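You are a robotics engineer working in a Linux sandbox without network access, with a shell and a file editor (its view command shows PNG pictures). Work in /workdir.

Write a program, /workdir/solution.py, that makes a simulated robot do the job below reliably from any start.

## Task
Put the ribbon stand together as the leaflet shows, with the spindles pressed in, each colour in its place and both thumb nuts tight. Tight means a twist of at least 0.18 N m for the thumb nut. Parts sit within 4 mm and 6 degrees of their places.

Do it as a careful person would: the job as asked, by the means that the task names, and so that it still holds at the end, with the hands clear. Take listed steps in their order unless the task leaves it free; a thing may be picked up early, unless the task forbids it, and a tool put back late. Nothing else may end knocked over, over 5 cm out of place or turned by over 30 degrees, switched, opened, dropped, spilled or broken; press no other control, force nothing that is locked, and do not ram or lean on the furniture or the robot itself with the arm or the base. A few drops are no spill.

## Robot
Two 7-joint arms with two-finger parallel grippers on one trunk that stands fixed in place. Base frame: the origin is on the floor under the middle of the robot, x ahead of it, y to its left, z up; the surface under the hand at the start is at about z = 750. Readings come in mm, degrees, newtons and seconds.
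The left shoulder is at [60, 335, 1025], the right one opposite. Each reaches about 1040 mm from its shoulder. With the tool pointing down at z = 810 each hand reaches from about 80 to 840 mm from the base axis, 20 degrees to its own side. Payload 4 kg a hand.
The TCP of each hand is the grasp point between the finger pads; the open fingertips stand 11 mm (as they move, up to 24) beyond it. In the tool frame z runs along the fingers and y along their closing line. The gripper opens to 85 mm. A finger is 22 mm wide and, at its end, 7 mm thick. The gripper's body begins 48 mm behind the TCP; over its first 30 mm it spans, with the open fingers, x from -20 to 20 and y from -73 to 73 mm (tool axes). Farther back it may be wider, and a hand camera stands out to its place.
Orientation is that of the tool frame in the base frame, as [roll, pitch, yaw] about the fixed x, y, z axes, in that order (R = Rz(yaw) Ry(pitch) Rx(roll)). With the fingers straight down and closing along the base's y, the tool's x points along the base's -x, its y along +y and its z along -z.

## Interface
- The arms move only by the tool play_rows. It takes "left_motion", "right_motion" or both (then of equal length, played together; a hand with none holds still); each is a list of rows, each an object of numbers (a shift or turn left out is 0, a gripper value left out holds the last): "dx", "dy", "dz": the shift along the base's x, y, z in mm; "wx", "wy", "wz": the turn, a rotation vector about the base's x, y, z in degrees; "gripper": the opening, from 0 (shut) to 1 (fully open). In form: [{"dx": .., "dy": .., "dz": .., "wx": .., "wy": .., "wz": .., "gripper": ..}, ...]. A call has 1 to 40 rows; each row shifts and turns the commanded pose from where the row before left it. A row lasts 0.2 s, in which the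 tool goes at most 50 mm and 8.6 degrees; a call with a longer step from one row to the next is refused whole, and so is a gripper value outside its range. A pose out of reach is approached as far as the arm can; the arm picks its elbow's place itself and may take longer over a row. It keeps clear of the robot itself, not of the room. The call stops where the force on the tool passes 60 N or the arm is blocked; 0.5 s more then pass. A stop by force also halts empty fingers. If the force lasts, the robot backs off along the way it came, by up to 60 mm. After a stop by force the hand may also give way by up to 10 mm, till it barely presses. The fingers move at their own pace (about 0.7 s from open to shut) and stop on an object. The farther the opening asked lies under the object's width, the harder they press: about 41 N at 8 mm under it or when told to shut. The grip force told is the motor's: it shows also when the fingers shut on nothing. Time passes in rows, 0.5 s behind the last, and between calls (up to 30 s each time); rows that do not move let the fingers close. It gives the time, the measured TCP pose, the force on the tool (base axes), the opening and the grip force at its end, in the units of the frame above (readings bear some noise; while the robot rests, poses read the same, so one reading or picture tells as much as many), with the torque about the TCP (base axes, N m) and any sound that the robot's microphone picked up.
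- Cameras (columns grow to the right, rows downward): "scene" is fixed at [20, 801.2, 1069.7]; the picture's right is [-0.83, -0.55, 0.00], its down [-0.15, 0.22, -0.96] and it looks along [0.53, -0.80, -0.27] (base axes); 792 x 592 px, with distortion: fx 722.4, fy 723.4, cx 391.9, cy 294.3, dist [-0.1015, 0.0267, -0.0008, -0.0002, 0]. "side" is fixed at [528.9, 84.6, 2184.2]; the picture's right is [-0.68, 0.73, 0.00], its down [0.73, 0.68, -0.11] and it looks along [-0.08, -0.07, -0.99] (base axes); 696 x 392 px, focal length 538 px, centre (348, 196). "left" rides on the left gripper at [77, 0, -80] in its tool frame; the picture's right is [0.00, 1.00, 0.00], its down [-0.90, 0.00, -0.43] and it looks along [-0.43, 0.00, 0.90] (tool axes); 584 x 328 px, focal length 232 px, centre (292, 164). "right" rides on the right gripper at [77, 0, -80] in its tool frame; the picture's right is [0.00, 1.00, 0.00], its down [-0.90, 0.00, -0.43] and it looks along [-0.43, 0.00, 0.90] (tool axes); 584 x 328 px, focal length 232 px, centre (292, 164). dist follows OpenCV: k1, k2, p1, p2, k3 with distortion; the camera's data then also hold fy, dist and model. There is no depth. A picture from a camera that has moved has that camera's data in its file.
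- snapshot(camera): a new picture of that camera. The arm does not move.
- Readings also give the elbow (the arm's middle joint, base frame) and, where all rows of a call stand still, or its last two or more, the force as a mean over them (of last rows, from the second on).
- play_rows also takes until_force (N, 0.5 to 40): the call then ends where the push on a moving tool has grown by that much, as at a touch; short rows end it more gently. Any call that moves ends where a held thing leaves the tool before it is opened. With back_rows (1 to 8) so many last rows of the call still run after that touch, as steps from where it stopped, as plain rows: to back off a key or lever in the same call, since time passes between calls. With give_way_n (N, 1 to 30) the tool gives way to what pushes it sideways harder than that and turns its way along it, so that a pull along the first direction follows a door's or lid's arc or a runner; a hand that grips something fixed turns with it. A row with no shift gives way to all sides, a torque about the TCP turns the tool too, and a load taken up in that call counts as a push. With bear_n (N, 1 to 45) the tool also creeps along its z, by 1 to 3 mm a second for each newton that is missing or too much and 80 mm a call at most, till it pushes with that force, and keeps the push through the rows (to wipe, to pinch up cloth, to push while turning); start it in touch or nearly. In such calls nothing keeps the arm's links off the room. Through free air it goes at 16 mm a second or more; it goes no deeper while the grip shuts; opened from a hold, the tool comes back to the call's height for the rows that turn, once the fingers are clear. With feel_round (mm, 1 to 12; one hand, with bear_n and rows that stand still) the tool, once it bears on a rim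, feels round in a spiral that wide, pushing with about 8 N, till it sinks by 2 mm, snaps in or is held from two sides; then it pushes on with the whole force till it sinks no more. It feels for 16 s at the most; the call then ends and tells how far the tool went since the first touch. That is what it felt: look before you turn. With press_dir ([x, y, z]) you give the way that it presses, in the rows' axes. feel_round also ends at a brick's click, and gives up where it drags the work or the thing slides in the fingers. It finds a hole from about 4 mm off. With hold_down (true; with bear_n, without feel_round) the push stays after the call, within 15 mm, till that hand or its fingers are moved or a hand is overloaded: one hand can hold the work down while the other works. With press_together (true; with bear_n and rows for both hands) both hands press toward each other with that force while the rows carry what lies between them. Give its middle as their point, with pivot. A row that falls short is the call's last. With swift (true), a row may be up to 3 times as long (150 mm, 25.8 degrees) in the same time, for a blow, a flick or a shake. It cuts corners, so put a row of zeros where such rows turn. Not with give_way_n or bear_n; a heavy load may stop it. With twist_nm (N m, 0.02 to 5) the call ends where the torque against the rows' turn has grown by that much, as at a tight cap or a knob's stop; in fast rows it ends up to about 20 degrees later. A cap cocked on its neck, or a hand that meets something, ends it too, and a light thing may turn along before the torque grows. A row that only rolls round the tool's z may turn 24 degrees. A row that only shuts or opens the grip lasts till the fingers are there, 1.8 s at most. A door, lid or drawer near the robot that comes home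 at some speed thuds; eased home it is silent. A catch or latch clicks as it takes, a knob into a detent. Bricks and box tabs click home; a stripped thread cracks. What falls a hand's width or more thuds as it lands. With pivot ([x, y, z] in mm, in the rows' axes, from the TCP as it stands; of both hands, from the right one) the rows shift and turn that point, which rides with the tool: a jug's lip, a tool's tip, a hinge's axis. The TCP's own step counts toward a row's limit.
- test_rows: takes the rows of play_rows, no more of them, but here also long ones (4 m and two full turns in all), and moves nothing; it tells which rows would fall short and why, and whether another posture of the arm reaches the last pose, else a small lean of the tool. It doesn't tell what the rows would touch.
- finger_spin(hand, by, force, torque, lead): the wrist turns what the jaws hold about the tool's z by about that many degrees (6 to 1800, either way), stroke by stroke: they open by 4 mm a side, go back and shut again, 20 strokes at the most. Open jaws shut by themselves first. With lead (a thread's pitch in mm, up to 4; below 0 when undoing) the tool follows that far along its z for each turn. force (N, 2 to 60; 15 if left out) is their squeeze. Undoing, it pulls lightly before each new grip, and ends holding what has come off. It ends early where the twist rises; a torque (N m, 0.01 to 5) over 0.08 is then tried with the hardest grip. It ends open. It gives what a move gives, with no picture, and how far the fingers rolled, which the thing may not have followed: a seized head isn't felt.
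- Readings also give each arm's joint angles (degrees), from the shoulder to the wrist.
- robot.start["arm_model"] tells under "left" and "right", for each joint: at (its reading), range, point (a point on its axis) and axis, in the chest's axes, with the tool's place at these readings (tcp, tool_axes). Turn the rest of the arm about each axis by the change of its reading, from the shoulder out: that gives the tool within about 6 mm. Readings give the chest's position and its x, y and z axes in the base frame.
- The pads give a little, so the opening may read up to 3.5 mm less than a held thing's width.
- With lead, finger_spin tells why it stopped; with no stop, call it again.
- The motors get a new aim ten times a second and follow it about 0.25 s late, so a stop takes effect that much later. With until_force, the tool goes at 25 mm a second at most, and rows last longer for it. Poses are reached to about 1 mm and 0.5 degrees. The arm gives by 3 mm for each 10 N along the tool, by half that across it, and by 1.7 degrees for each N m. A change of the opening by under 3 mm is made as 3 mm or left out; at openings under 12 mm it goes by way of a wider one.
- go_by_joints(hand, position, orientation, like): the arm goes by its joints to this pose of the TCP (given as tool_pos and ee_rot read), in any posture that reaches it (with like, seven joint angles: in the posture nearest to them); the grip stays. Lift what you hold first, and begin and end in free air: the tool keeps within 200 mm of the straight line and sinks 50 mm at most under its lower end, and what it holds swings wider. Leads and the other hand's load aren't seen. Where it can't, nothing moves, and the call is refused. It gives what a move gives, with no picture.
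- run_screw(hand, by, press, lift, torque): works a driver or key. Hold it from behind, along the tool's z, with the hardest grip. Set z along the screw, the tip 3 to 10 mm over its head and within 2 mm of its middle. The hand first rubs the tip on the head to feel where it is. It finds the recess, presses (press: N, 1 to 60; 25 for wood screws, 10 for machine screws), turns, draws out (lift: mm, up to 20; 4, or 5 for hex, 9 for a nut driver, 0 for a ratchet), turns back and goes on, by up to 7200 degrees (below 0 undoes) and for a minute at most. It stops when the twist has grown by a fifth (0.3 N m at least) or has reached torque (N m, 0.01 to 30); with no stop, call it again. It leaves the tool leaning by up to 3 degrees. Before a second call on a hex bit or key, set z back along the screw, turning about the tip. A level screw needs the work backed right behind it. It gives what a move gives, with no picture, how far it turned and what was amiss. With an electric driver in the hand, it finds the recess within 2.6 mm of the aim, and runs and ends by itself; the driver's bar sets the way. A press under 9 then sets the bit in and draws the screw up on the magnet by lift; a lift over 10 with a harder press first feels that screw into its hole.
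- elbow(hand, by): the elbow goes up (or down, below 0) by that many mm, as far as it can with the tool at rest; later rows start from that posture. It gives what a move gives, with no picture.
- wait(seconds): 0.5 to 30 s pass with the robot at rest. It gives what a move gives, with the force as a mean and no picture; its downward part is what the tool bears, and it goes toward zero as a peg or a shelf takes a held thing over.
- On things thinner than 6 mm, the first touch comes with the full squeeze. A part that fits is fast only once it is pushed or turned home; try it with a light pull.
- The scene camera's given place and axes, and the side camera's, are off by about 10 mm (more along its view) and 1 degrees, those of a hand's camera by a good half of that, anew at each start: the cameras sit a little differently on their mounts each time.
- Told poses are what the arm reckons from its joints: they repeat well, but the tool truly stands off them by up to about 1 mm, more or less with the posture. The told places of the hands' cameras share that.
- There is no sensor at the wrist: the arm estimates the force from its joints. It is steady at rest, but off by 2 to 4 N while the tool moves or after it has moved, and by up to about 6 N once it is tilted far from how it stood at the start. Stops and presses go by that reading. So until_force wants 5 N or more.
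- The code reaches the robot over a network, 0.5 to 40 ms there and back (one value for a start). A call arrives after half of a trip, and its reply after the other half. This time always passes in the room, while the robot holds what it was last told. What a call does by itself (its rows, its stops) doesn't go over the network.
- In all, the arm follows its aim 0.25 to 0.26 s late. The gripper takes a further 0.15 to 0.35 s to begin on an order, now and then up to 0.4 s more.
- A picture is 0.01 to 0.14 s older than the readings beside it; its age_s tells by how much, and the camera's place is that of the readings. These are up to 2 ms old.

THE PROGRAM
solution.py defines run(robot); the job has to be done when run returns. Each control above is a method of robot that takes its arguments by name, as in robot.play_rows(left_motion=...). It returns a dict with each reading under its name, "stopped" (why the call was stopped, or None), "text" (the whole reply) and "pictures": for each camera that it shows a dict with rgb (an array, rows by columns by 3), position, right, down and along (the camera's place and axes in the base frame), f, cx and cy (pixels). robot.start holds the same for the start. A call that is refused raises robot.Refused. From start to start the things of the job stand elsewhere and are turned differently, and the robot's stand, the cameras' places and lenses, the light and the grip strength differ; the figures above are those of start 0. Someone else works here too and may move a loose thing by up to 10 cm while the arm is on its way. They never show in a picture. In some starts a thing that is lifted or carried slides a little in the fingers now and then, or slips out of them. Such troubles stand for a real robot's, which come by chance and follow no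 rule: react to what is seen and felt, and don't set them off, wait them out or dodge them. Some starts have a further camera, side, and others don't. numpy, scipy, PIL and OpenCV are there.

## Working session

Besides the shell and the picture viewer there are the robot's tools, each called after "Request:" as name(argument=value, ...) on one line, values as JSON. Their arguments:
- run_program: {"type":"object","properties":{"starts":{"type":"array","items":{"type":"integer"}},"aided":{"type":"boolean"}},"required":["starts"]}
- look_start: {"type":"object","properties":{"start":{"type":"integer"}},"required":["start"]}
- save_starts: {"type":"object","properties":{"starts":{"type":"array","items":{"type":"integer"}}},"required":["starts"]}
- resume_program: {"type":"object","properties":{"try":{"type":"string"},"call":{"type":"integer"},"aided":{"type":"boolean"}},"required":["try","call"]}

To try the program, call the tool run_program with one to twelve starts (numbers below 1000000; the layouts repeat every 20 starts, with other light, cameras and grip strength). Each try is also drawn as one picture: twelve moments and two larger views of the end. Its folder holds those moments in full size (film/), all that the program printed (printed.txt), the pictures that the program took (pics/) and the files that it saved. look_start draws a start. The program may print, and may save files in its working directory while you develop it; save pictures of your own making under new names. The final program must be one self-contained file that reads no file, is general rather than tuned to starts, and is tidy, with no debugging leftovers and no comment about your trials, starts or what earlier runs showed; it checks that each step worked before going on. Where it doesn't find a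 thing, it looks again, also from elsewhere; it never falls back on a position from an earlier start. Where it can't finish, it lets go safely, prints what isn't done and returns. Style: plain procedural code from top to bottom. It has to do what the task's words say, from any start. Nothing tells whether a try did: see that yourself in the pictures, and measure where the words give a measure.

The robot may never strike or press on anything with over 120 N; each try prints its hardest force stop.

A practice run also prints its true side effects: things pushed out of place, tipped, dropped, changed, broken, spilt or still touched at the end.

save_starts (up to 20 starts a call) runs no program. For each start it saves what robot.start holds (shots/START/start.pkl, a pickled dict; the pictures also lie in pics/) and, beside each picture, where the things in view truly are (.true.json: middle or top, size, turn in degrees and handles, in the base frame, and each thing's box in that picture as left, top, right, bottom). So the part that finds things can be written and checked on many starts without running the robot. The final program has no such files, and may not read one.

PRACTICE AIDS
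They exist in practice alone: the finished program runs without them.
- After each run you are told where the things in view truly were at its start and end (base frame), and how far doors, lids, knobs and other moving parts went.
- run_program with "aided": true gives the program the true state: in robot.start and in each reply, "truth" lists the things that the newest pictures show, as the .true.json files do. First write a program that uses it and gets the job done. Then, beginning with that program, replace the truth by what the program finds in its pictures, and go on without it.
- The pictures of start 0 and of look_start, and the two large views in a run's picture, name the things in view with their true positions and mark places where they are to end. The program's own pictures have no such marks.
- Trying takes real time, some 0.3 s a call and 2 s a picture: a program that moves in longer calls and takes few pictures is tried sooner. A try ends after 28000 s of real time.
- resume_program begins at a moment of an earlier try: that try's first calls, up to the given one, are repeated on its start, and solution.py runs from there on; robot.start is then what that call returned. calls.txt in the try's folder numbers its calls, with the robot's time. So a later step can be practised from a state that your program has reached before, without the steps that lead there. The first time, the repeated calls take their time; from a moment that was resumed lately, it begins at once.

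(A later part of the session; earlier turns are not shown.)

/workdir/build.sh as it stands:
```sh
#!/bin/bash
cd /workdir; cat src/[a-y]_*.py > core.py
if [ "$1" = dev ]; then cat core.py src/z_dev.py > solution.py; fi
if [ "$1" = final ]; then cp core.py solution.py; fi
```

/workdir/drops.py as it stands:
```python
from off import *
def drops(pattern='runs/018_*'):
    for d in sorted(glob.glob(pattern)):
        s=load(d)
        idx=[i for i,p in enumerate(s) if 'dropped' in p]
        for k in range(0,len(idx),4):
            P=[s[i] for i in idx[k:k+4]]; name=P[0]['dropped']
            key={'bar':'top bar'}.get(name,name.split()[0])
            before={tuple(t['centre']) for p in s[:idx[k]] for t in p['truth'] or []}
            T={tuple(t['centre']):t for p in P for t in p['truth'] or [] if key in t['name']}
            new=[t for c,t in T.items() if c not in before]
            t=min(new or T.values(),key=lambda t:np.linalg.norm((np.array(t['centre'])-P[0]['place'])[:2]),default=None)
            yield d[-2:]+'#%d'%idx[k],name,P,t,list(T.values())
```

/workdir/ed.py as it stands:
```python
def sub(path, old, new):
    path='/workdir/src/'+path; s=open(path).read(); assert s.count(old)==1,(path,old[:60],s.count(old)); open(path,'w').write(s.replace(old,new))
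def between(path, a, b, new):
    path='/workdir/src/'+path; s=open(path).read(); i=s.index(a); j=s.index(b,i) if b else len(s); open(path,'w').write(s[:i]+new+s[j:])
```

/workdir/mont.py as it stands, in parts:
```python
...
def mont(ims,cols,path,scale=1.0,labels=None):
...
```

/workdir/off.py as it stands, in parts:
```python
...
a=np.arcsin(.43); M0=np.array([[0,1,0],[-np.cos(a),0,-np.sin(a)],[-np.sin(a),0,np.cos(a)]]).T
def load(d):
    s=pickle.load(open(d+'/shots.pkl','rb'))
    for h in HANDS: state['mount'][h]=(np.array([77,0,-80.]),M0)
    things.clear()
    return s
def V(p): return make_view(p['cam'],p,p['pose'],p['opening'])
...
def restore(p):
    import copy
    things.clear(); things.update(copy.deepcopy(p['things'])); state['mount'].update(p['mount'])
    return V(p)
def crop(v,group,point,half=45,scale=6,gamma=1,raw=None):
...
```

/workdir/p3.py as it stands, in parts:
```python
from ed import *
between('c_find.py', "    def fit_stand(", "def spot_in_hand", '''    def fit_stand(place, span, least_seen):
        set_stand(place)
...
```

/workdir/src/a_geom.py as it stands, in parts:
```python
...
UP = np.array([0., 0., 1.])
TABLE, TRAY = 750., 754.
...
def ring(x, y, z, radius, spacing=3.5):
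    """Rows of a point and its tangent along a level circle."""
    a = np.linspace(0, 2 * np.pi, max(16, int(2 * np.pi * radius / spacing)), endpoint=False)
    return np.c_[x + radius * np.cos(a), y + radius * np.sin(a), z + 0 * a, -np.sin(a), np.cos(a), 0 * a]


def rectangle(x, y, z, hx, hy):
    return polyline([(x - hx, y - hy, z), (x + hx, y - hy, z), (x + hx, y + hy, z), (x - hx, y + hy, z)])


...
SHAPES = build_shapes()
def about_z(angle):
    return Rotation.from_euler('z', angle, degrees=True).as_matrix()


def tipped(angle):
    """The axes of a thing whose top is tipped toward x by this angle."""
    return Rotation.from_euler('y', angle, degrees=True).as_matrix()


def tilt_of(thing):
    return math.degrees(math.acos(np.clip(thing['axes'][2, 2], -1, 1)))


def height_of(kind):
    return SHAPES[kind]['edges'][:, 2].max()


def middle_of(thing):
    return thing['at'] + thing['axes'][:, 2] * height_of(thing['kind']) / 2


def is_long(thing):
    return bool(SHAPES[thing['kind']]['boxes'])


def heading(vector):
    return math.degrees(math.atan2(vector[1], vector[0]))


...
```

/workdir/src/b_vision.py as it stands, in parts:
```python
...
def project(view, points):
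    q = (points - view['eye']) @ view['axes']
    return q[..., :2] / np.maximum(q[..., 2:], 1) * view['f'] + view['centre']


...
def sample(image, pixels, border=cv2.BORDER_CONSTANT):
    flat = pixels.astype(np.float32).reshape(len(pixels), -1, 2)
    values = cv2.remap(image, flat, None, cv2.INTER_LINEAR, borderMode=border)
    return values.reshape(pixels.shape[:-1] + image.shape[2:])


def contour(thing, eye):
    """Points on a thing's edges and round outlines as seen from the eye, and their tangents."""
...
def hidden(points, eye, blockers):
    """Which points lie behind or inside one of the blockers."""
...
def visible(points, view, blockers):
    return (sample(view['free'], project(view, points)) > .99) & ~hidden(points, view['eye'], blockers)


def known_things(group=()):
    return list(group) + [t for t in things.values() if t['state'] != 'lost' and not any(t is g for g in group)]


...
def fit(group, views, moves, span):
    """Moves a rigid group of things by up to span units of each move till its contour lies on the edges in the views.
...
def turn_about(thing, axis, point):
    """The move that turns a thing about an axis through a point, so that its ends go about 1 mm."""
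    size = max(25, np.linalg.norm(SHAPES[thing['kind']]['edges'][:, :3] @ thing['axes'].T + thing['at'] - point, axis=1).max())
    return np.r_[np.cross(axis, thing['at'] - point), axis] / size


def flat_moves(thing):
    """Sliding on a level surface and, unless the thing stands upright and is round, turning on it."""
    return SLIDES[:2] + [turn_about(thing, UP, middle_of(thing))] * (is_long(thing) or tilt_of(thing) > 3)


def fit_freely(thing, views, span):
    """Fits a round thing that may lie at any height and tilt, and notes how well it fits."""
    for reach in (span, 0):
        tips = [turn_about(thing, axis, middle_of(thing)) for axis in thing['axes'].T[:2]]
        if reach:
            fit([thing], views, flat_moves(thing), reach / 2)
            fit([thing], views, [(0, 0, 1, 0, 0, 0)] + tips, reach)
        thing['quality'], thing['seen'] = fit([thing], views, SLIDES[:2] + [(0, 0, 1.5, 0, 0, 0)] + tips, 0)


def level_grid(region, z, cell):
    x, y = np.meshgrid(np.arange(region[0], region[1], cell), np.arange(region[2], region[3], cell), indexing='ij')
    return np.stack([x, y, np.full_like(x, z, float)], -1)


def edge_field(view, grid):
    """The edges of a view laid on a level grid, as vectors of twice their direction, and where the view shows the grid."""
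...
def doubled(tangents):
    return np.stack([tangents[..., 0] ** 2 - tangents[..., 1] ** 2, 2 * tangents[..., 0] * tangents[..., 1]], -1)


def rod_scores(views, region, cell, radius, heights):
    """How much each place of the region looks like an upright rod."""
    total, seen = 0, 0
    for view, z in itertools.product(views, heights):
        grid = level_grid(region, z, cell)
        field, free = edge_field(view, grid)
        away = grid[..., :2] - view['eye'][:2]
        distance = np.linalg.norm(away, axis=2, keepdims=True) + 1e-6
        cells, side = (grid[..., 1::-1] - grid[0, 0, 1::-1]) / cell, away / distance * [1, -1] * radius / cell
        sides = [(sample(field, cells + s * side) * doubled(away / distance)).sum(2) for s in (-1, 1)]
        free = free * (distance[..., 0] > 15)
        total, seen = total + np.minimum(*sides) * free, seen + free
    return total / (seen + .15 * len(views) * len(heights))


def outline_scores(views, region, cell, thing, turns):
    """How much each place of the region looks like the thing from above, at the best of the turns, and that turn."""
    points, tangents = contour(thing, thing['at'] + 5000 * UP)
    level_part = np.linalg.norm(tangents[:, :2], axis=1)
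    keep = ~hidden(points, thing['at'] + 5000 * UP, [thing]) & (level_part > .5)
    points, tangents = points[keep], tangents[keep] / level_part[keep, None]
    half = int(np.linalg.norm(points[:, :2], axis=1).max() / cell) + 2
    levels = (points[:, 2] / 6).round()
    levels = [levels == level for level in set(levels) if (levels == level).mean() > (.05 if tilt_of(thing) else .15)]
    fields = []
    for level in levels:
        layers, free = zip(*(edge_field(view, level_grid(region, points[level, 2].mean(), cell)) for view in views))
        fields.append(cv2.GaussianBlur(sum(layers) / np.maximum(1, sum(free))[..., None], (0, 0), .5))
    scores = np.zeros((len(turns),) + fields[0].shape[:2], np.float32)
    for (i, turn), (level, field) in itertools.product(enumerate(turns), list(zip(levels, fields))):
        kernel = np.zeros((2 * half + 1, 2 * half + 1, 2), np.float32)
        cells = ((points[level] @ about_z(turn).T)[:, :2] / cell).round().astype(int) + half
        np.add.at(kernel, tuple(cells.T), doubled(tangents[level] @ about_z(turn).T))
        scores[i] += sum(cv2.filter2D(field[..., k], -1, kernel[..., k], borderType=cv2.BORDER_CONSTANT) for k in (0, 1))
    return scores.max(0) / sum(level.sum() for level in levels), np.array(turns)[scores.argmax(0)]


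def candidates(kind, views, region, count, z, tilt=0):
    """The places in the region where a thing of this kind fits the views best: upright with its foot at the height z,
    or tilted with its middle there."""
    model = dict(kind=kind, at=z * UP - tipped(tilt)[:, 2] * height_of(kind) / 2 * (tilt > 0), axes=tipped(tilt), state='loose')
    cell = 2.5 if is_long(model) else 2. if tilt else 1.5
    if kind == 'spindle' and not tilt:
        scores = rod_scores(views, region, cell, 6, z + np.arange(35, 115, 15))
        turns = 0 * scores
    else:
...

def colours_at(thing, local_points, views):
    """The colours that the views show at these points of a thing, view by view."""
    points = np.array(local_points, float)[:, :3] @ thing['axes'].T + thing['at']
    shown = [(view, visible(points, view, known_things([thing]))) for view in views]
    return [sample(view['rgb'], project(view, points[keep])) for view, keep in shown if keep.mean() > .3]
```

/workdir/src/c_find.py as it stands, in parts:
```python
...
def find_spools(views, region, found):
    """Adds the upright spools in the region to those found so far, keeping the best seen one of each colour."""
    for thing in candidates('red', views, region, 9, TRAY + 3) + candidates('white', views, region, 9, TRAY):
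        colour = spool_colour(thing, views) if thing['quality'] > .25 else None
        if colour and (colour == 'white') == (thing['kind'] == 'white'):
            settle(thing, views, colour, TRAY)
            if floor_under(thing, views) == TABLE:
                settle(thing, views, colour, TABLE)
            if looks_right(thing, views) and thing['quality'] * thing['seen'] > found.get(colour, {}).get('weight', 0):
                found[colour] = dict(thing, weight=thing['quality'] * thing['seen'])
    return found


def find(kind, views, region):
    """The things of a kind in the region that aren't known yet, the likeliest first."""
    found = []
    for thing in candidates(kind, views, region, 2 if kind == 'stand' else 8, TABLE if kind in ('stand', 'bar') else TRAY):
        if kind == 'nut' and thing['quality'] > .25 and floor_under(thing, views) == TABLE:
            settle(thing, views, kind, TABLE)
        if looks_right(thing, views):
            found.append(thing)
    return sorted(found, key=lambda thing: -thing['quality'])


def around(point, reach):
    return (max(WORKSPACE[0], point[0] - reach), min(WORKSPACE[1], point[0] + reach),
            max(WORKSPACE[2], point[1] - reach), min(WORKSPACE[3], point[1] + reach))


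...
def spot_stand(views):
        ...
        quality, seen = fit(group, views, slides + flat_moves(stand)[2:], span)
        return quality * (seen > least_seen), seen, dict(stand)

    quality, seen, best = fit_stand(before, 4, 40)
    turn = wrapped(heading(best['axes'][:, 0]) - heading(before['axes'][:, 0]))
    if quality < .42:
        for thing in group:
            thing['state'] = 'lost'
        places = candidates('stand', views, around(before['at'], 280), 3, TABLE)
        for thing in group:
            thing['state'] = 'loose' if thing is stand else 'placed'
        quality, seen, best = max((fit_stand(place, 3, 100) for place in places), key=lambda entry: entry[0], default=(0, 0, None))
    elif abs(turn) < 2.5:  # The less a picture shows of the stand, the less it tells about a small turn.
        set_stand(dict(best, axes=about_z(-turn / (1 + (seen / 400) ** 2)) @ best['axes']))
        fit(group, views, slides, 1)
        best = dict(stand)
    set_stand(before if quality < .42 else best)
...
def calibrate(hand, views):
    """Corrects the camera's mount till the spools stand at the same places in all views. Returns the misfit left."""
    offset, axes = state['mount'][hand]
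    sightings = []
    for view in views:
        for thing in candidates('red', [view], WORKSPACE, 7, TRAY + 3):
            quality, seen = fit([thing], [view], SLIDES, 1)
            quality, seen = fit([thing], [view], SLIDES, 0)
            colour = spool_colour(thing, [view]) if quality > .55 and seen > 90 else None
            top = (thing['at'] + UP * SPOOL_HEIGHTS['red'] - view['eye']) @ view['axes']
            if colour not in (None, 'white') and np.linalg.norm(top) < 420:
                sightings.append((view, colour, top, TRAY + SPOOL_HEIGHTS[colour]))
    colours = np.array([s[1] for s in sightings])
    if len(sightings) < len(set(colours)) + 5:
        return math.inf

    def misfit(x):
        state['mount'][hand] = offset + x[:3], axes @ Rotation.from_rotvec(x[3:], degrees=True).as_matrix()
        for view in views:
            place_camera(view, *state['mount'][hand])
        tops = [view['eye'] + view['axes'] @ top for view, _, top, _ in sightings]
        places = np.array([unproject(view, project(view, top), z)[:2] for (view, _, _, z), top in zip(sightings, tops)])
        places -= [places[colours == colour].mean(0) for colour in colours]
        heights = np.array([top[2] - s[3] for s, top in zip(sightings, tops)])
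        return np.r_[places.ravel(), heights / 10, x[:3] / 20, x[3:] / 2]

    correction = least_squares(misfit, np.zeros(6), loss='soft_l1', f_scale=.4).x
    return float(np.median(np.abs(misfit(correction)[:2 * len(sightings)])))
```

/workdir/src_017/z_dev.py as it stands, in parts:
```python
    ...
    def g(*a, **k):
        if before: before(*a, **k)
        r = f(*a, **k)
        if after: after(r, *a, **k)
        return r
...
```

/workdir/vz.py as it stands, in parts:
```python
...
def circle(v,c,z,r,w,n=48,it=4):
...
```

```bash
cd /workdir && python3 - <<'E'
from ed import *
between('b_vision.py','def rod_scores(','def outline_scores(','''def upright_rod_scores(views, region, cell, thing):
    """How much each place of the region looks like an upright spindle."""
    total, seen, heights = 0, 0, thing['at'][2] + np.arange(35, 115, 15)
    for view, z in itertools.product(views, heights):
        grid = level_grid(region, z, cell)
        field, free = edge_field(view, grid)
        away = grid[..., :2] - view['eye'][:2]
        distance = np.linalg.norm(away, axis=2, keepdims=True) + 1e-6
        cells, side = (grid[..., 1::-1] - grid[0, 0, 1::-1]) / cell, away / distance * [1, -1] * 6 / cell
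        sides = [(sample(field, cells + s * side) * doubled(away / distance)).sum(2) for s in (-1, 1)]
        free = free * (distance[..., 0] > 15)
        total, seen = total + np.minimum(*sides) * free, seen + free
    return total / (seen + .15 * len(views) * len(heights)), 0 * total


def lying_rod_scores(views, region, cell, thing):
    """How much each place of the region looks like the middle of a lying spindle, at the best turn, and that turn."""
    grid = level_grid(region, middle_of(thing)[2], cell)
    fields, free = zip(*(edge_field(view, grid) for view in views))
    cells, half, scores = (grid[..., 1::-1] - grid[0, 0, 1::-1]) / cell, int(90 / cell), []
    for turn in range(0, 180, 4):
        along, across = about_z(turn).T[:2, :2]
        kernel = np.zeros((2 * half + 1, 2 * half + 1), np.float32)
        for steps, weight in ((np.r_[-45:46], 1), (np.r_[-88:-62, 63:89], -.8)):  # Its flanks don't go on beyond its ends.
            np.add.at(kernel, tuple((steps[:, None] * along / cell).round().astype(int).T + half), weight / len(steps))
        pairs = [np.minimum(*(sample(edges, cells + s * across[::-1] * 6 / cell) for s in (-1, 1)))
                 for edges in (field @ doubled(along).astype(np.float32) for field in fields)]
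        total = sum(cv2.dilate(np.maximum(0, pair), np.ones((3, 3))) for pair in pairs) / np.maximum(2.5, sum(free))
        scores.append(cv2.filter2D(total, -1, kernel, borderType=cv2.BORDER_CONSTANT))
    return np.max(scores, 0), 4 * np.argmax(scores, 0)


''')
sub('b_vision.py','''def outline_scores(views, region, cell, thing, turns):
    """How much each place of the region looks like the thing from above, at the best of the turns, and that turn."""
''','''def outline_scores(views, region, cell, thing):
    """How much each place of the region looks like the thing from above, at the best turn, and that turn."""
    turns = range(0, 180, 2) if is_long(thing) else range(0, 360, 15) if tilt_of(thing) else [0]
''')
between('b_vision.py','def candidates(','def colours_at(','''def candidates(kind, views, region, count, heights, tilts=(0,)):
    """The places in the region where a thing of this kind fits the views best, at one of the heights and tilts.

    The height is that of an upright thing's foot, or of a tilted thing's middle."""
    cell, models, scores, turns = 2.5 if SHAPES[kind]['boxes'] else 1.5, [], [], []
    for z, tilt in itertools.product(heights, tilts):
        model = dict(kind=kind, at=z * UP - tipped(tilt)[:, 2] * height_of(kind) / 2 * (tilt > 0), axes=tipped(tilt), state='loose')
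        scorer = outline_scores if kind != 'spindle' else lying_rod_scores if tilt else upright_rod_scores
        score, turn = scorer(views, region, cell, model)
        grid = level_grid(region, z + (12 if tilt else 2), cell).reshape(-1, 3)
        taken = hidden(grid, grid.mean(0) + 50000 * UP, known_things()).reshape(score.shape)
        score[cv2.dilate(taken.astype(np.uint8), np.ones((7, 7))) > 0] = -1
        models, scores, turns = models + [model], scores + [score], turns + [turn]
    best, found = np.max(scores, 0), []
    while len(found) < count and best.max() > .08:
        i, j = np.unravel_index(best.argmax(), best.shape)
        k = np.argmax([score[i, j] for score in scores])
        model, trials = models[k], []
        for flip in (0, 180) if kind == 'stand' or (kind == 'spindle' and tilt_of(model)) else (0,):
            turn = about_z(turns[k][i, j] + flip)
            thing = dict(model, at=turn @ model['at'] + [region[0] + i * cell, region[2] + j * cell, 0], axes=turn @ model['axes'])
            if tilt_of(thing):
                fit_freely(thing, views)
            else:
                thing['quality'], thing['seen'] = fit([thing], views, flat_moves(thing), 10 if kind in ('guide', 'spindle') else 4)
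            trials.append(thing)
        found.append(max(trials, key=lambda thing: thing['quality']))
        found[-1]['score'] = best[i, j]
        cv2.circle(best, (int(j), int(i)), int((28 if tilt_of(model) else 18) / cell), -1, -1)
    return found


''')
between('b_vision.py','def fit_freely(','def level_grid(','''def fit_freely(thing, views):
    """Fits a round thing that may lie at any height and tilt, and notes how well it fits."""
    for span in (8, 4, 0):
        sideways = np.cross(UP, thing['axes'][:, 2] + [1e-6, 0, 0])
        sideways /= np.linalg.norm(sideways)
        tip, swing = (turn_about(thing, axis, middle_of(thing)) for axis in (sideways, np.cross(sideways, thing['axes'][:, 2])))
        along, across, rise = np.r_[np.cross(sideways, UP), 0, 0, 0], np.r_[sideways, 0, 0, 0], np.r_[UP, 0, 0, 0]
        if span:
            fit([thing], views, [across / 2, rise, tip * 2], span)
            fit([thing], views, [along * 2, across / 2, swing / 2], span)
    thing['quality'], thing['seen'] = fit([thing], views, [along, across, rise * 1.5, tip, swing], 0)


''')
sub('c_find.py',"candidates('red', views, region, 9, TRAY + 3) + candidates('white', views, region, 9, TRAY)","candidates('red', views, region, 9, [TRAY + 3]) + candidates('white', views, region, 9, [TRAY])")
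sub('c_find.py',"8, TABLE if kind in ('stand', 'bar') else TRAY):","8, [TABLE if kind in ('stand', 'bar') else TRAY]):")
sub('c_find.py',"280), 3, TABLE)","280), 3, [TABLE])")
sub('c_find.py',"WORKSPACE, 7, TRAY + 3)","WORKSPACE, 7, [TRAY + 3])")
E
./build.sh && cat > t59.py <<'E'
from drops import *
L=pickle.load(open('lying.pkl','rb'))
ims=[];lab=[]
for tag,name,P,t,T in drops():
    if 'spindle' in name and t['tilt']>10:
        restore(P[0]); vs=[V(p) for p in P]; t0=time.time()
        res=[]
        for k,x in enumerate(candidates('spindle',vs,around(P[0]['place'],200),10,(761,770,779),(93,))):
                e=min(max(np.linalg.norm(x['at']-y['at']),np.linalg.norm(middle_of(x)-middle_of(y))) for g,y in L.items() if g[:2]==tag[:2] and g<=tag)
                res.append((x['quality'],x['seen'],x['score'],e,k,x))
        res.sort(key=lambda r:-r[0])
        good=[r for r in res if r[3]<3]; bad=[r for r in res if r[3]>=3]
        f=lambda r:f"q{r[0]:.2f} n{r[1]} s{r[2]:.2f} e{r[3]:.0f} #{r[4]}"
        print(tag,f'{time.time()-t0:.0f}s','GOOD',[f(r) for r in good],'BAD',[f(r) for r in bad[:3]])
        for r in bad[:2]:
            v=max(vs,key=lambda v:visible(contour(r[5],v['eye'])[0],v,[]).sum())
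            ims.append(crop(v,[r[5]],middle_of(r[5]),half=60,scale=2)); lab.append(tag+' '+f(r))
mont(ims,6,'v/a.png',1,lab)
E
python3 t59.py
```

```text
80#10 8s GOOD [] BAD ['q0.57 n333 s0.73 e11 #0', 'q0.51 n313 s0.45 e21 #5', 'q0.47 n152 s0.45 e234 #4']
82#10 7s GOOD ['q0.56 n410 s0.52 e0 #0'] BAD ['q0.54 n237 s0.36 e181 #6', 'q0.52 n274 s0.36 e141 #8', 'q0.48 n247 s0.36 e170 #7']
85#12 8s GOOD [] BAD ['q0.54 n226 s0.35 e226 #9', 'q0.51 n197 s0.37 e173 #7', 'q0.46 n264 s0.41 e174 #5']
87#10 7s GOOD [] BAD ['q0.51 n221 s0.39 e206 #7', 'q0.48 n211 s0.39 e188 #5', 'q0.45 n411 s0.42 e10 #4']
87#16 7s GOOD [] BAD ['q0.61 n173 s0.48 e317 #1', 'q0.55 n218 s0.58 e133 #0', 'q0.50 n217 s0.40 e76 #4']
87#22 6s GOOD [] BAD ['q0.59 n126 s0.51 e14 #2', 'q0.59 n237 s0.51 e221 #1', 'q0.50 n165 s0.44 e184 #5']
88#10 7s GOOD [] BAD ['q0.52 n190 s0.43 e259 #3', 'q0.51 n289 s0.34 e231 #7', 'q0.48 n248 s0.50 e170 #0']
93#14 7s GOOD [] BAD ['q0.49 n166 s0.33 e196 #7', 'q0.45 n238 s0.33 e179 #8', 'q0.44 n203 s0.40 e174 #2']
94#16 7s GOOD [] BAD ['q0.49 n236 s0.47 e203 #1', 'q0.47 n228 s0.46 e257 #3', 'q0.46 n240 s0.45 e201 #6']
94#22 6s GOOD [] BAD ['q0.56 n231 s0.59 e235 #1', 'q0.49 n244 s0.42 e190 #6', 'q0.44 n222 s0.63 e133 #0']
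99#22 6s GOOD [] BAD ['q0.53 n262 s0.41 e126 #6', 'q0.52 n247 s0.42 e246 #5', 'q0.51 n233 s0.55 e294 #0']
```

View /workdir/v/a.png

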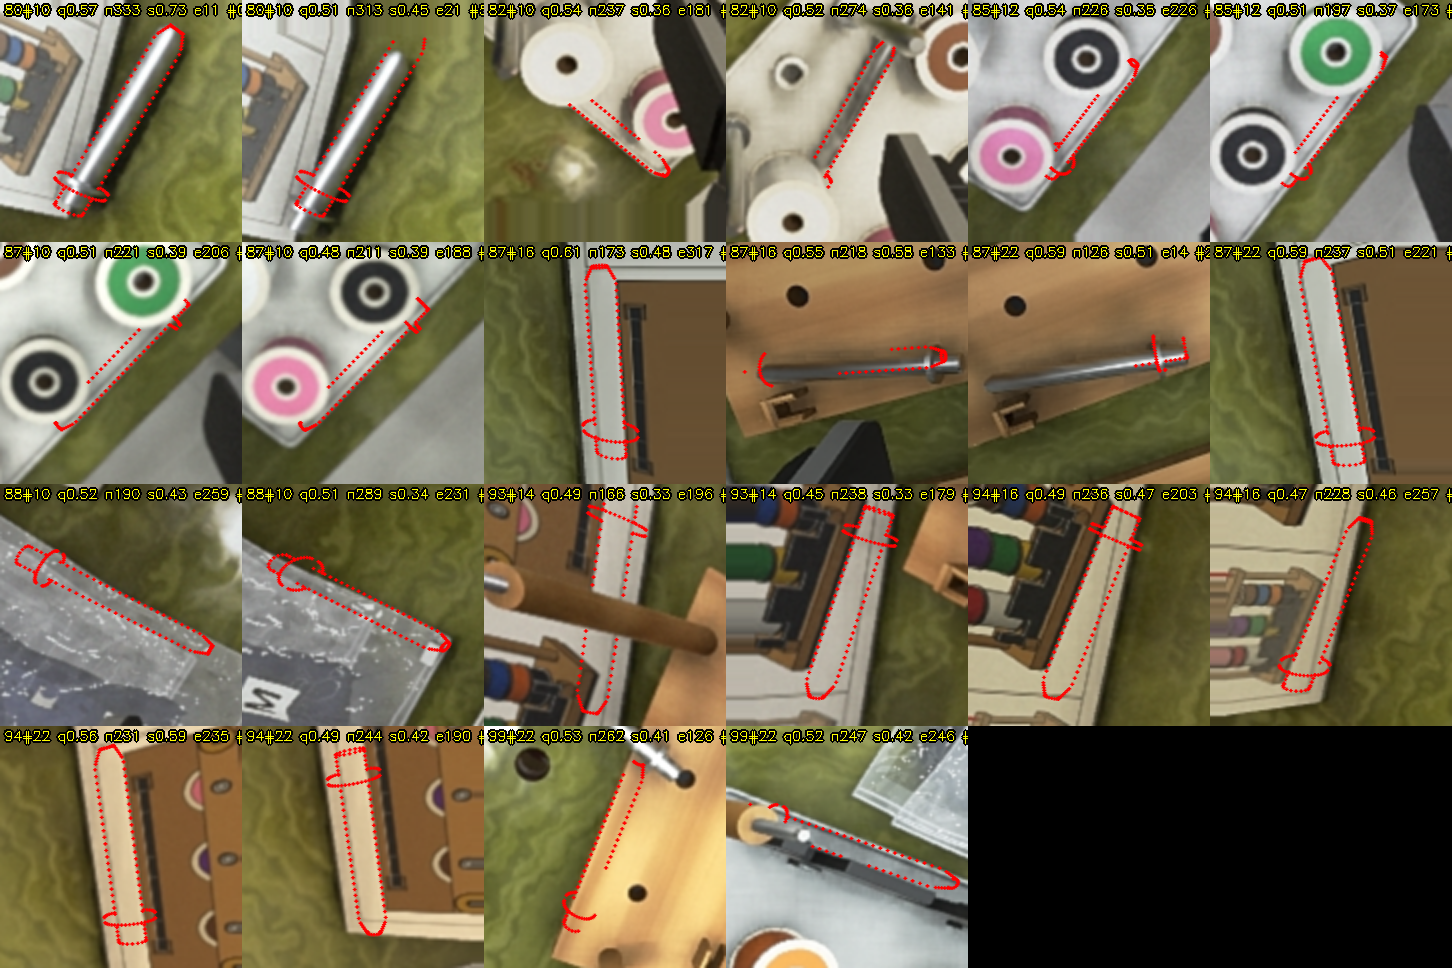

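```bash
cd /workdir && python3 - <<'E'
from ed import *
between('b_vision.py','def fit_freely(','def level_grid(','''def fit_freely(thing, views):
    """Fits a round thing that may lie at any height and tilt, and notes how well it fits."""
    side = about_z(heading(thing['axes'][:, 2]))[:, 1]
    tip, swing = (turn_about(thing, axis, middle_of(thing)) for axis in (side, np.cross(side, thing['axes'][:, 2])))
    along, across, rise = np.r_[np.cross(side, UP), 0, 0, 0], np.r_[side, 0, 0, 0], np.r_[UP, 0, 0, 0]
    fit([thing], views, [across * 1.2, swing * 1.2, rise * 2.5, tip * 6], 2.6)
    fit([thing], views, [along * 2.5], 7)
    thing['quality'], thing['seen'] = fit([thing], views, [along, across, rise * 1.5, tip, swing], 0)


''')
sub('b_vision.py',"found.append(max(trials, key=lambda thing: thing['quality']))","found.append(max(trials, key=lambda thing: thing['quality'] * thing['seen']))")
E
./build.sh && cat > t59.py <<'E'
from drops import *
L=pickle.load(open('lying.pkl','rb'))
for tag,name,P,t,T in drops():
    if 'spindle' in name and t['tilt']>10:
        s=pickle.load(open('runs/018_start%s/shots.pkl'%tag[:2],'rb'))
        restore(P[0]); vs=[V(p) for p in P]; t0=time.time(); old=[V(p) for p in s[:8]]
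        res=[]
        for k,x in enumerate(candidates('spindle',vs,around(P[0]['place'],200),10,(761,770,779),(93,))):
                e=min(max(np.linalg.norm(x['at']-y['at']),np.linalg.norm(middle_of(x)-middle_of(y))) for g,y in L.items() if g[:2]==tag[:2] and g<=tag)
                qo,no=fit([dict(x)],old,[(0,0,0,0,0,0)],0)
                res.append((x['quality'],x['seen'],x['score'],e,k,x,qo,no))
        res.sort(key=lambda r:-(r[0]-r[6])*r[1])
        f=lambda r:f"q{r[0]:.2f}/{r[6]:.2f} n{r[1]}/{r[7]} e{r[3]:.0f} #{r[4]}"
        print(tag,' | '.join(f(r) for r in res[:4]), [f(r) for r in res[4:] if r[3]<20])
E
python3 t59.py
```

```text
80#10 q0.57/0.20 n333/304 e12 #0 | q0.46/0.19 n317/291 e31 #5 | q0.42/0.32 n344/275 e106 #3 | q0.48/0.30 n197/227 e108 #8 []
82#10 q0.57/0.08 n417/460 e4 #0 | q0.47/0.07 n305/319 e145 #8 | q0.27/0.08 n437/429 e38 #9 | q0.37/0.30 n477/336 e118 #3 []
85#12 q0.42/0.10 n394/364 e7 #1 | q0.34/0.12 n412/420 e100 #6 | q0.37/0.27 n390/251 e130 #0 | q0.42/0.30 n314/404 e213 #9 []
87#10 q0.52/0.11 n430/402 e0 #4 | q0.32/0.21 n318/262 e218 #9 | q0.47/0.35 n221/370 e184 #5 | q0.31/0.25 n408/286 e104 #1 []
87#16 q0.62/0.10 n171/21 e318 #1 | q0.44/0.11 n234/60 e264 #3 | q0.30/0.13 n465/300 e28 #5 | q0.38/0.12 n285/217 e116 #0 []
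87#22 q0.44/0.13 n394/247 e13 #9 | q0.46/0.00 n244/0 e187 #3 | q0.56/0.11 n239/23 e218 #1 | q0.36/0.11 n397/280 e25 #7 ['q0.42/0.09 n265/234 e15 #2']
88#10 q0.33/0.12 n482/356 e16 #8 | q0.33/0.15 n463/301 e12 #1 | q0.26/0.12 n450/311 e84 #9 | q0.51/0.33 n286/333 e225 #7 []
93#14 q0.46/0.00 n233/0 e218 #1 | q0.43/0.00 n238/0 e233 #8 | q0.43/0.00 n205/0 e173 #2 | q0.42/0.00 n206/0 e275 #6 ['q0.43/0.14 n278/183 e18 #4']
94#16 q0.45/0.13 n470/280 e6 #0 | q0.48/0.00 n235/0 e199 #1 | q0.46/0.00 n241/0 e201 #6 | q0.35/0.11 n323/163 e38 #7 ['q0.30/0.11 n350/175 e20 #2']
94#22 q0.42/0.14 n472/353 e96 #3 | q0.37/0.16 n429/317 e157 #8 | q0.37/0.19 n460/306 e109 #4 | q0.35/0.00 n230/0 e180 #7 ['q0.39/0.19 n284/156 e13 #0']
99#22 q0.34/0.15 n479/288 e111 #1 | q0.36/0.20 n461/271 e136 #3 | q0.38/0.24 n345/253 e207 #7 | q0.52/0.37 n249/194 e246 #5 []
```

```bash
cd /workdir && cat > t61.py <<'E'
from drops import *
L=pickle.load(open('lying.pkl','rb'))
ims=[];lab=[]
for tag,name,P,t,T in drops():
    if 'spindle' in name and t['tilt']>10:
        restore(P[0]); vs=[V(p) for p in P]; x=L[tag]; a=x['axes'][:,2]
        for v in vs:
            n=np.cross(a,middle_of(x)-v['eye']); n/=np.linalg.norm(n)
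            g=x['at']+np.arange(-20,140,.5)[None,:,None]*a+np.arange(-20,20,.5)[:,None,None]*n
            im=sample(v['rgb'],project(v,g)); im[[28,52],::8]=(255,0,0)
            ims.append(im); lab.append(tag)
mont(ims,4,'v/a.png',1.2,lab)
E
python3 t61.py
```

```text
(no output)
```

View /workdir/v/a.png

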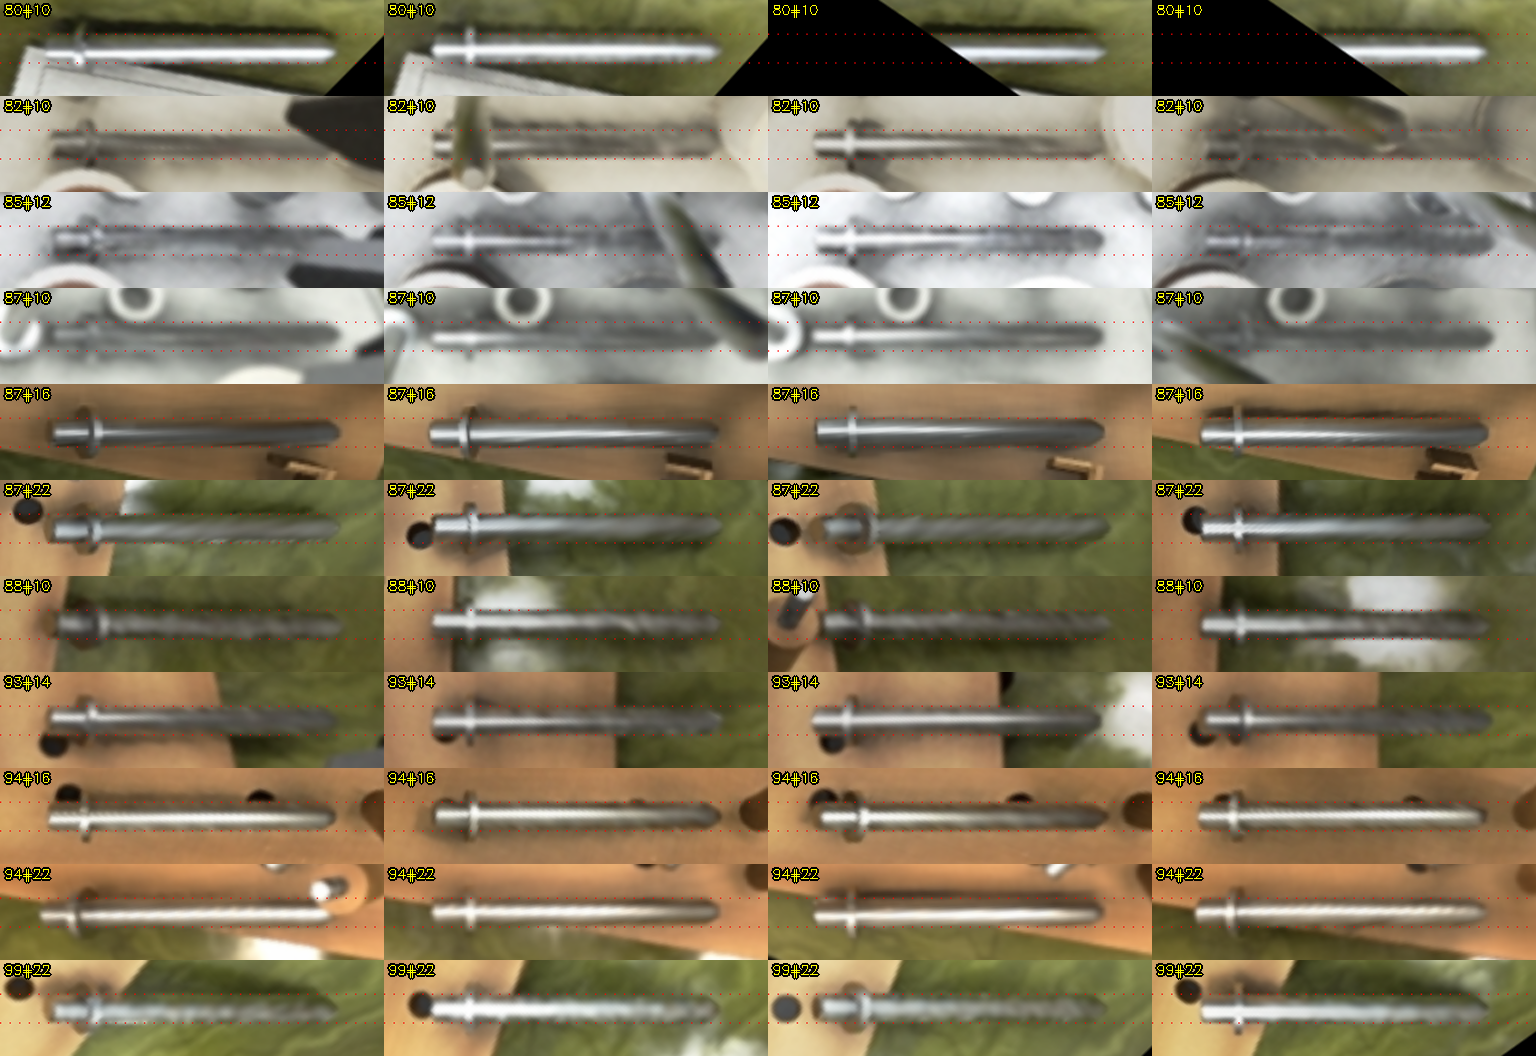

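```bash
cd /workdir && cat > t62.py <<'E'
from drops import *
import sys
L=pickle.load(open('lying.pkl','rb'))
def tones(view):
    rgb=view['rgb']+12; light=rgb.mean(2)
    return np.dstack([np.log(light)*WL, (rgb[...,:2].mean(2)-rgb[...,2])/light*WY, view['free']])
def rod_contrast(views, rods, spacing):
    x,y,z,turn,slope=rods.T
    axis=np.c_[np.cos(turn/60)*np.cos(slope/60),np.sin(turn/60)*np.cos(slope/60),np.sin(slope/60)]
    stations=np.arange(-72+spacing/2,72,spacing); weights=np.where(abs(stations)<60,1,-PEN)
    line=rods[:,None,:3]+stations[:,None]*axis[:,None]
    total=seen=0
    for view in views:
        across=np.cross(axis,rods[:,:3]-view['eye']); across/=np.linalg.norm(across,axis=1,keepdims=True)
        mid=project(view,line); step=project(view,rods[:,:3]+across)-project(view,rods[:,:3])
        t=sample(view['tones'],mid[:,None]+OFF[:,None,None]*step[:,None,None])
        inside=t[:,1:-1,:,:2]; free=t[...,2].min(1)>.9
        sides=[np.minimum(1,np.abs(inside[...,0]-t[:,k,None,:,0])*np.clip(1.6-t[:,k,None,:,1],.3,1)+np.maximum(0,t[:,k,None,:,1]-inside[...,1])).mean(1) for k in (0,-1)]
        grey=np.clip(2-abs(inside[...,1].mean(1))/WY/GR,0,1)
        total=total+np.minimum(*sides)*grey*free; seen=seen+free
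    return total/np.maximum(seen,2.5)@weights/(weights>0).sum()
def refine(views,rod,rng):
    h=rod[3]/60; B=np.eye(5); B[:2,:2]=[[np.cos(h),np.sin(h)],[-np.sin(h),np.cos(h)]]
    pop=rod+rng.normal(size=(500,5))*[14,3,8,4,9]@B
    for _ in range(6):
        s=rod_contrast(views,pop,4); el=pop[np.argsort(-s)[:40]]
        pop=rng.multivariate_normal(el.mean(0),np.cov(el.T)*1.6,250)
    return el.mean(0),s.max()
D=[d for d in drops() if 'spindle' in d[1] and d[3]['tilt']>10]
def true(x):
    a=x['axes'][:,2]; return np.r_[middle_of(x),np.arctan2(a[1],a[0])*60,np.arcsin(a[2])*60]
def err(r,x):
    a=np.r_[np.cos(r[3]/60)*np.cos(r[4]/60),np.sin(r[3]/60)*np.cos(r[4]/60),np.sin(r[4]/60)]; A=x['axes'][:,2]; a*=np.sign(a@A); s=np.cross(UP,A); s/=np.linalg.norm(s)
    d=r[:3]-middle_of(x); return np.array([d@A,d@s,d[2],np.degrees(a@s),np.degrees(a[2]-A[2])])
OFF=np.array([-10,-3.5,0,3.5,10])
if __name__=='__main__':
  for WL,WY,PEN,GR in ((2,2.5,1,.25),(1.3,2,1,.25),(1.3,2,1.5,.2)):
    print(WL,WY,PEN,GR); rng=np.random.default_rng(0); E=[]
    for tag,name,P,t,T in D:
        restore(P[0]); vs=[V(p) for p in P]
        for v in vs: v['tones']=tones(v)
        r0=true(L[tag]); r0[:2]+=rng.normal(size=2)*3; r0[2]=770; r0[4]=0; t0=time.time()
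        r,s=refine(vs,r0,rng); E.append(f"{tag} {s:.2f} {err(r,L[tag]).round().astype(int)}")
    print(' | '.join(E),time.time()-t0)
E
python3 t62.py
```

```text
2 2.5 1 0.25
80#10 0.75 [-2  1 -1  2  3] | 82#10 0.57 [ 2  0 -7  0 -3] | 85#12 0.47 [ 0  0  0 -1  1] | 87#10 0.46 [ 13  -1  -2   1 -10] | 87#16 0.87 [ 0  1  1  1 -1] | 87#22 0.77 [ 0  0  1  0 -1] | 88#10 0.80 [ 1  0  2  0 -2] | 93#14 0.85 [ 0  0  0  0 -1] | 94#16 0.78 [ 0  0 -2 -1  0] | 94#22 0.78 [-1  0  0 -1 -3] | 99#22 0.85 [-1  0  2  1 -3] 0.03582358360290527
1.3 2 1 0.25
80#10 0.71 [-1  1 -1  2  4] | 82#10 0.39 [ -5   1   0  -2 -11] | 85#12 0.33 [-2  1  5 -1  3] | 87#10 0.31 [19  0 -7  0 -4] | 87#16 0.77 [ 0  1  1  1 -1] | 87#22 0.66 [-5  0  1  0  4] | 88#10 0.71 [ 1  0  1  0 -2] | 93#14 0.74 [ 1  0  0  0 -1] | 94#16 0.71 [ 0  0 -3 -1  0] | 94#22 0.71 [-1  0 -1 -1 -2] | 99#22 0.78 [-1  0  2  1 -3] 0.03479576110839844
1.3 2 1.5 0.2
80#10 0.71 [-1  0 -1  3  3] | 82#10 0.38 [-1  0 -6  0 -2] | 85#12 0.31 [-2  1  6 -1  4] | 87#10 0.29 [27  0 -7 -1  4] | 87#16 0.78 [ 0  1  1  1 -1] | 87#22 0.67 [-1  0  2  0 -2] | 88#10 0.71 [ 1  0  1  0 -2] | 93#14 0.74 [ 1  0  1  0 -2] | 94#16 0.68 [ 0  0 -3  0  0] | 94#22 0.69 [-1  0 -1 -1 -1] | 99#22 0.77 [-1  0  2  1 -3] 0.0353696346282959
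```

```bash
cd /workdir && cat > t63.py <<'E'
import t62
from t62 import *
t62.WL,t62.WY,t62.PEN,t62.GR=2,2.5,1,.25
def covered(view):
    m=np.zeros(view['free'].shape,np.uint8)
    for th in known_things():
        f=SHAPES[th['kind']]
        parts=[np.vstack([ring(x,y,z,r)[:,:3] for z in (a,b)]) for x,y,r,a,b in f['rods']]+[np.vstack([rectangle(x,y,z,hx,hy)[:,:3] for z in (a,b)]) for x,y,hx,hy,a,b in f['boxes'][th['kind']=='stand':]]
        for p in parts:
            p=p@th['axes'].T+th['at']
            if ((p-view['eye'])@view['axes'][:,2]).min()>20: cv2.fillConvexPoly(m,cv2.convexHull(project(view,p).round().astype(np.int32)),1)
    return m
ims=[];lab=[]
for tag,name,P,t,T in D:
    rng=np.random.default_rng(0)
    restore(P[0]); vs=[V(p) for p in P]; t0=time.time()
    for v in vs: v['tones']=tones(v); v['tones'][...,2]*=1-covered(v)
    g=around(P[0]['place'],200)
    pop=rng.uniform([g[0],g[2],757,0,-8],[g[1],g[3],785,60*np.pi,8],(200000,5))
    s=np.concatenate([rod_contrast(vs,c,12) for c in np.split(pop,20)])
    res=[]
    for k in range(8):
        r=pop[s.argmax()]; s0=s.max(); s[np.linalg.norm((pop-r)[:,:2],axis=1)<40]=0
        r,q=refine(vs,r,rng)
        tr=[]
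        for flip in (0,1):
            A=about_z(np.degrees(r[3]/60)+180*flip)@tipped(90-np.degrees(r[4]/60)*(1-2*flip))
            x=dict(kind='spindle',at=r[:3]-A[:,2]*59.5,axes=A,state='loose')
            side=A[:,1]; mv=[np.r_[A[:,2],0,0,0],np.r_[side,0,0,0],np.r_[A[:,0],0,0,0]]+[turn_about(x,a,middle_of(x)) for a in A.T[:2]]
            fit([x],vs,mv[:1],8); x['quality'],x['seen']=fit([x],vs,mv,0); tr.append(x)
        tr.sort(key=lambda x:-x['quality']*x['seen']); x=tr[0]
        e=min(max(np.linalg.norm(x['at']-y['at']),np.linalg.norm(middle_of(x)-middle_of(y))) for h,y in L.items() if h[:2]==tag[:2] and h<=tag)
        res.append((q,x['quality'],x['seen'],e,k,x,tr[1]['quality']))
    res.sort(key=lambda r:-r[0])
    f=lambda r:f"c{r[0]:.2f} q{r[1]:.2f}/{r[6]:.2f} n{r[2]} e{r[3]:.0f} #{r[4]}"
    print(tag,f'{time.time()-t0:.0f}s',' | '.join(f(r) for r in res[:4]))
    for r in [r for r in res if r[3]>5][:1]:
        v=max(vs,key=lambda v:visible(contour(r[5],v['eye'])[0],v,[]).sum())
        ims.append(crop(v,[r[5]],middle_of(r[5]),half=60,scale=2)); lab.append(tag+' '+f(r))
mont(ims,6,'v/a.png',1,lab)
E
python3 t63.py
```

```text
80#10 3s c0.75 q0.41/0.49 n382 e118 #0 | c0.74 q0.62/0.42 n324 e2 #4 | c0.63 q0.31/0.24 n234 e133 #2 | c0.62 q0.37/0.30 n228 e129 #7
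82#10 3s c0.63 q0.57/0.45 n423 e4 #0 | c0.59 q0.39/0.35 n232 e302 #2 | c0.56 q0.38/0.33 n472 e111 #4 | c0.56 q0.37/0.34 n471 e111 #7
85#12 3s c0.59 q0.37/0.30 n228 e294 #0 | c0.59 q0.38/0.39 n461 e143 #7 | c0.58 q0.32/0.32 n476 e98 #1 | c0.58 q0.41/0.40 n443 e161 #5
87#10 3s c0.58 q0.33/0.33 n432 e127 #0 | c0.58 q0.31/0.30 n376 e165 #5 | c0.58 q0.29/0.28 n402 e147 #1 | c0.57 q0.35/0.31 n418 e212 #4
87#16 3s c0.81 q0.69/0.46 n468 e0 #0 | c0.78 q0.69/0.43 n468 e0 #4 | c0.71 q0.28/0.22 n394 e237 #1 | c0.69 q0.26/0.25 n396 e236 #6
87#22 3s c0.76 q0.59/0.35 n480 e0 #1 | c0.74 q0.36/0.43 n308 e16 #0 | c0.74 q0.34/0.43 n309 e14 #7 | c0.71 q0.37/0.36 n243 e192 #2
88#10 3s c0.81 q0.50/0.33 n475 e0 #6 | c0.81 q0.50/0.34 n474 e0 #0 | c0.62 q0.36/0.34 n240 e231 #4 | c0.60 q0.33/0.32 n476 e243 #2
93#14 3s c0.85 q0.61/0.36 n467 e0 #0 | c0.84 q0.60/0.36 n467 e0 #4 | c0.83 q0.61/0.38 n467 e0 #6 | c0.66 q0.30/0.29 n242 e222 #1
94#16 3s c0.78 q0.73/0.44 n468 e0 #0 | c0.78 q0.73/0.44 n469 e0 #7 | c0.77 q0.73/0.47 n468 e0 #6 | c0.66 q0.31/0.30 n234 e202 #1
94#22 3s c0.78 q0.58/0.43 n452 e0 #1 | c0.77 q0.58/0.43 n452 e0 #4 | c0.76 q0.56/0.38 n472 e92 #0 | c0.73 q0.56/0.36 n473 e92 #3
99#22 3s c0.86 q0.57/0.38 n479 e0 #0 | c0.85 q0.57/0.37 n478 e0 #2 | c0.79 q0.47/0.37 n452 e9 #3 | c0.61 q0.35/0.34 n396 e207 #7
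```

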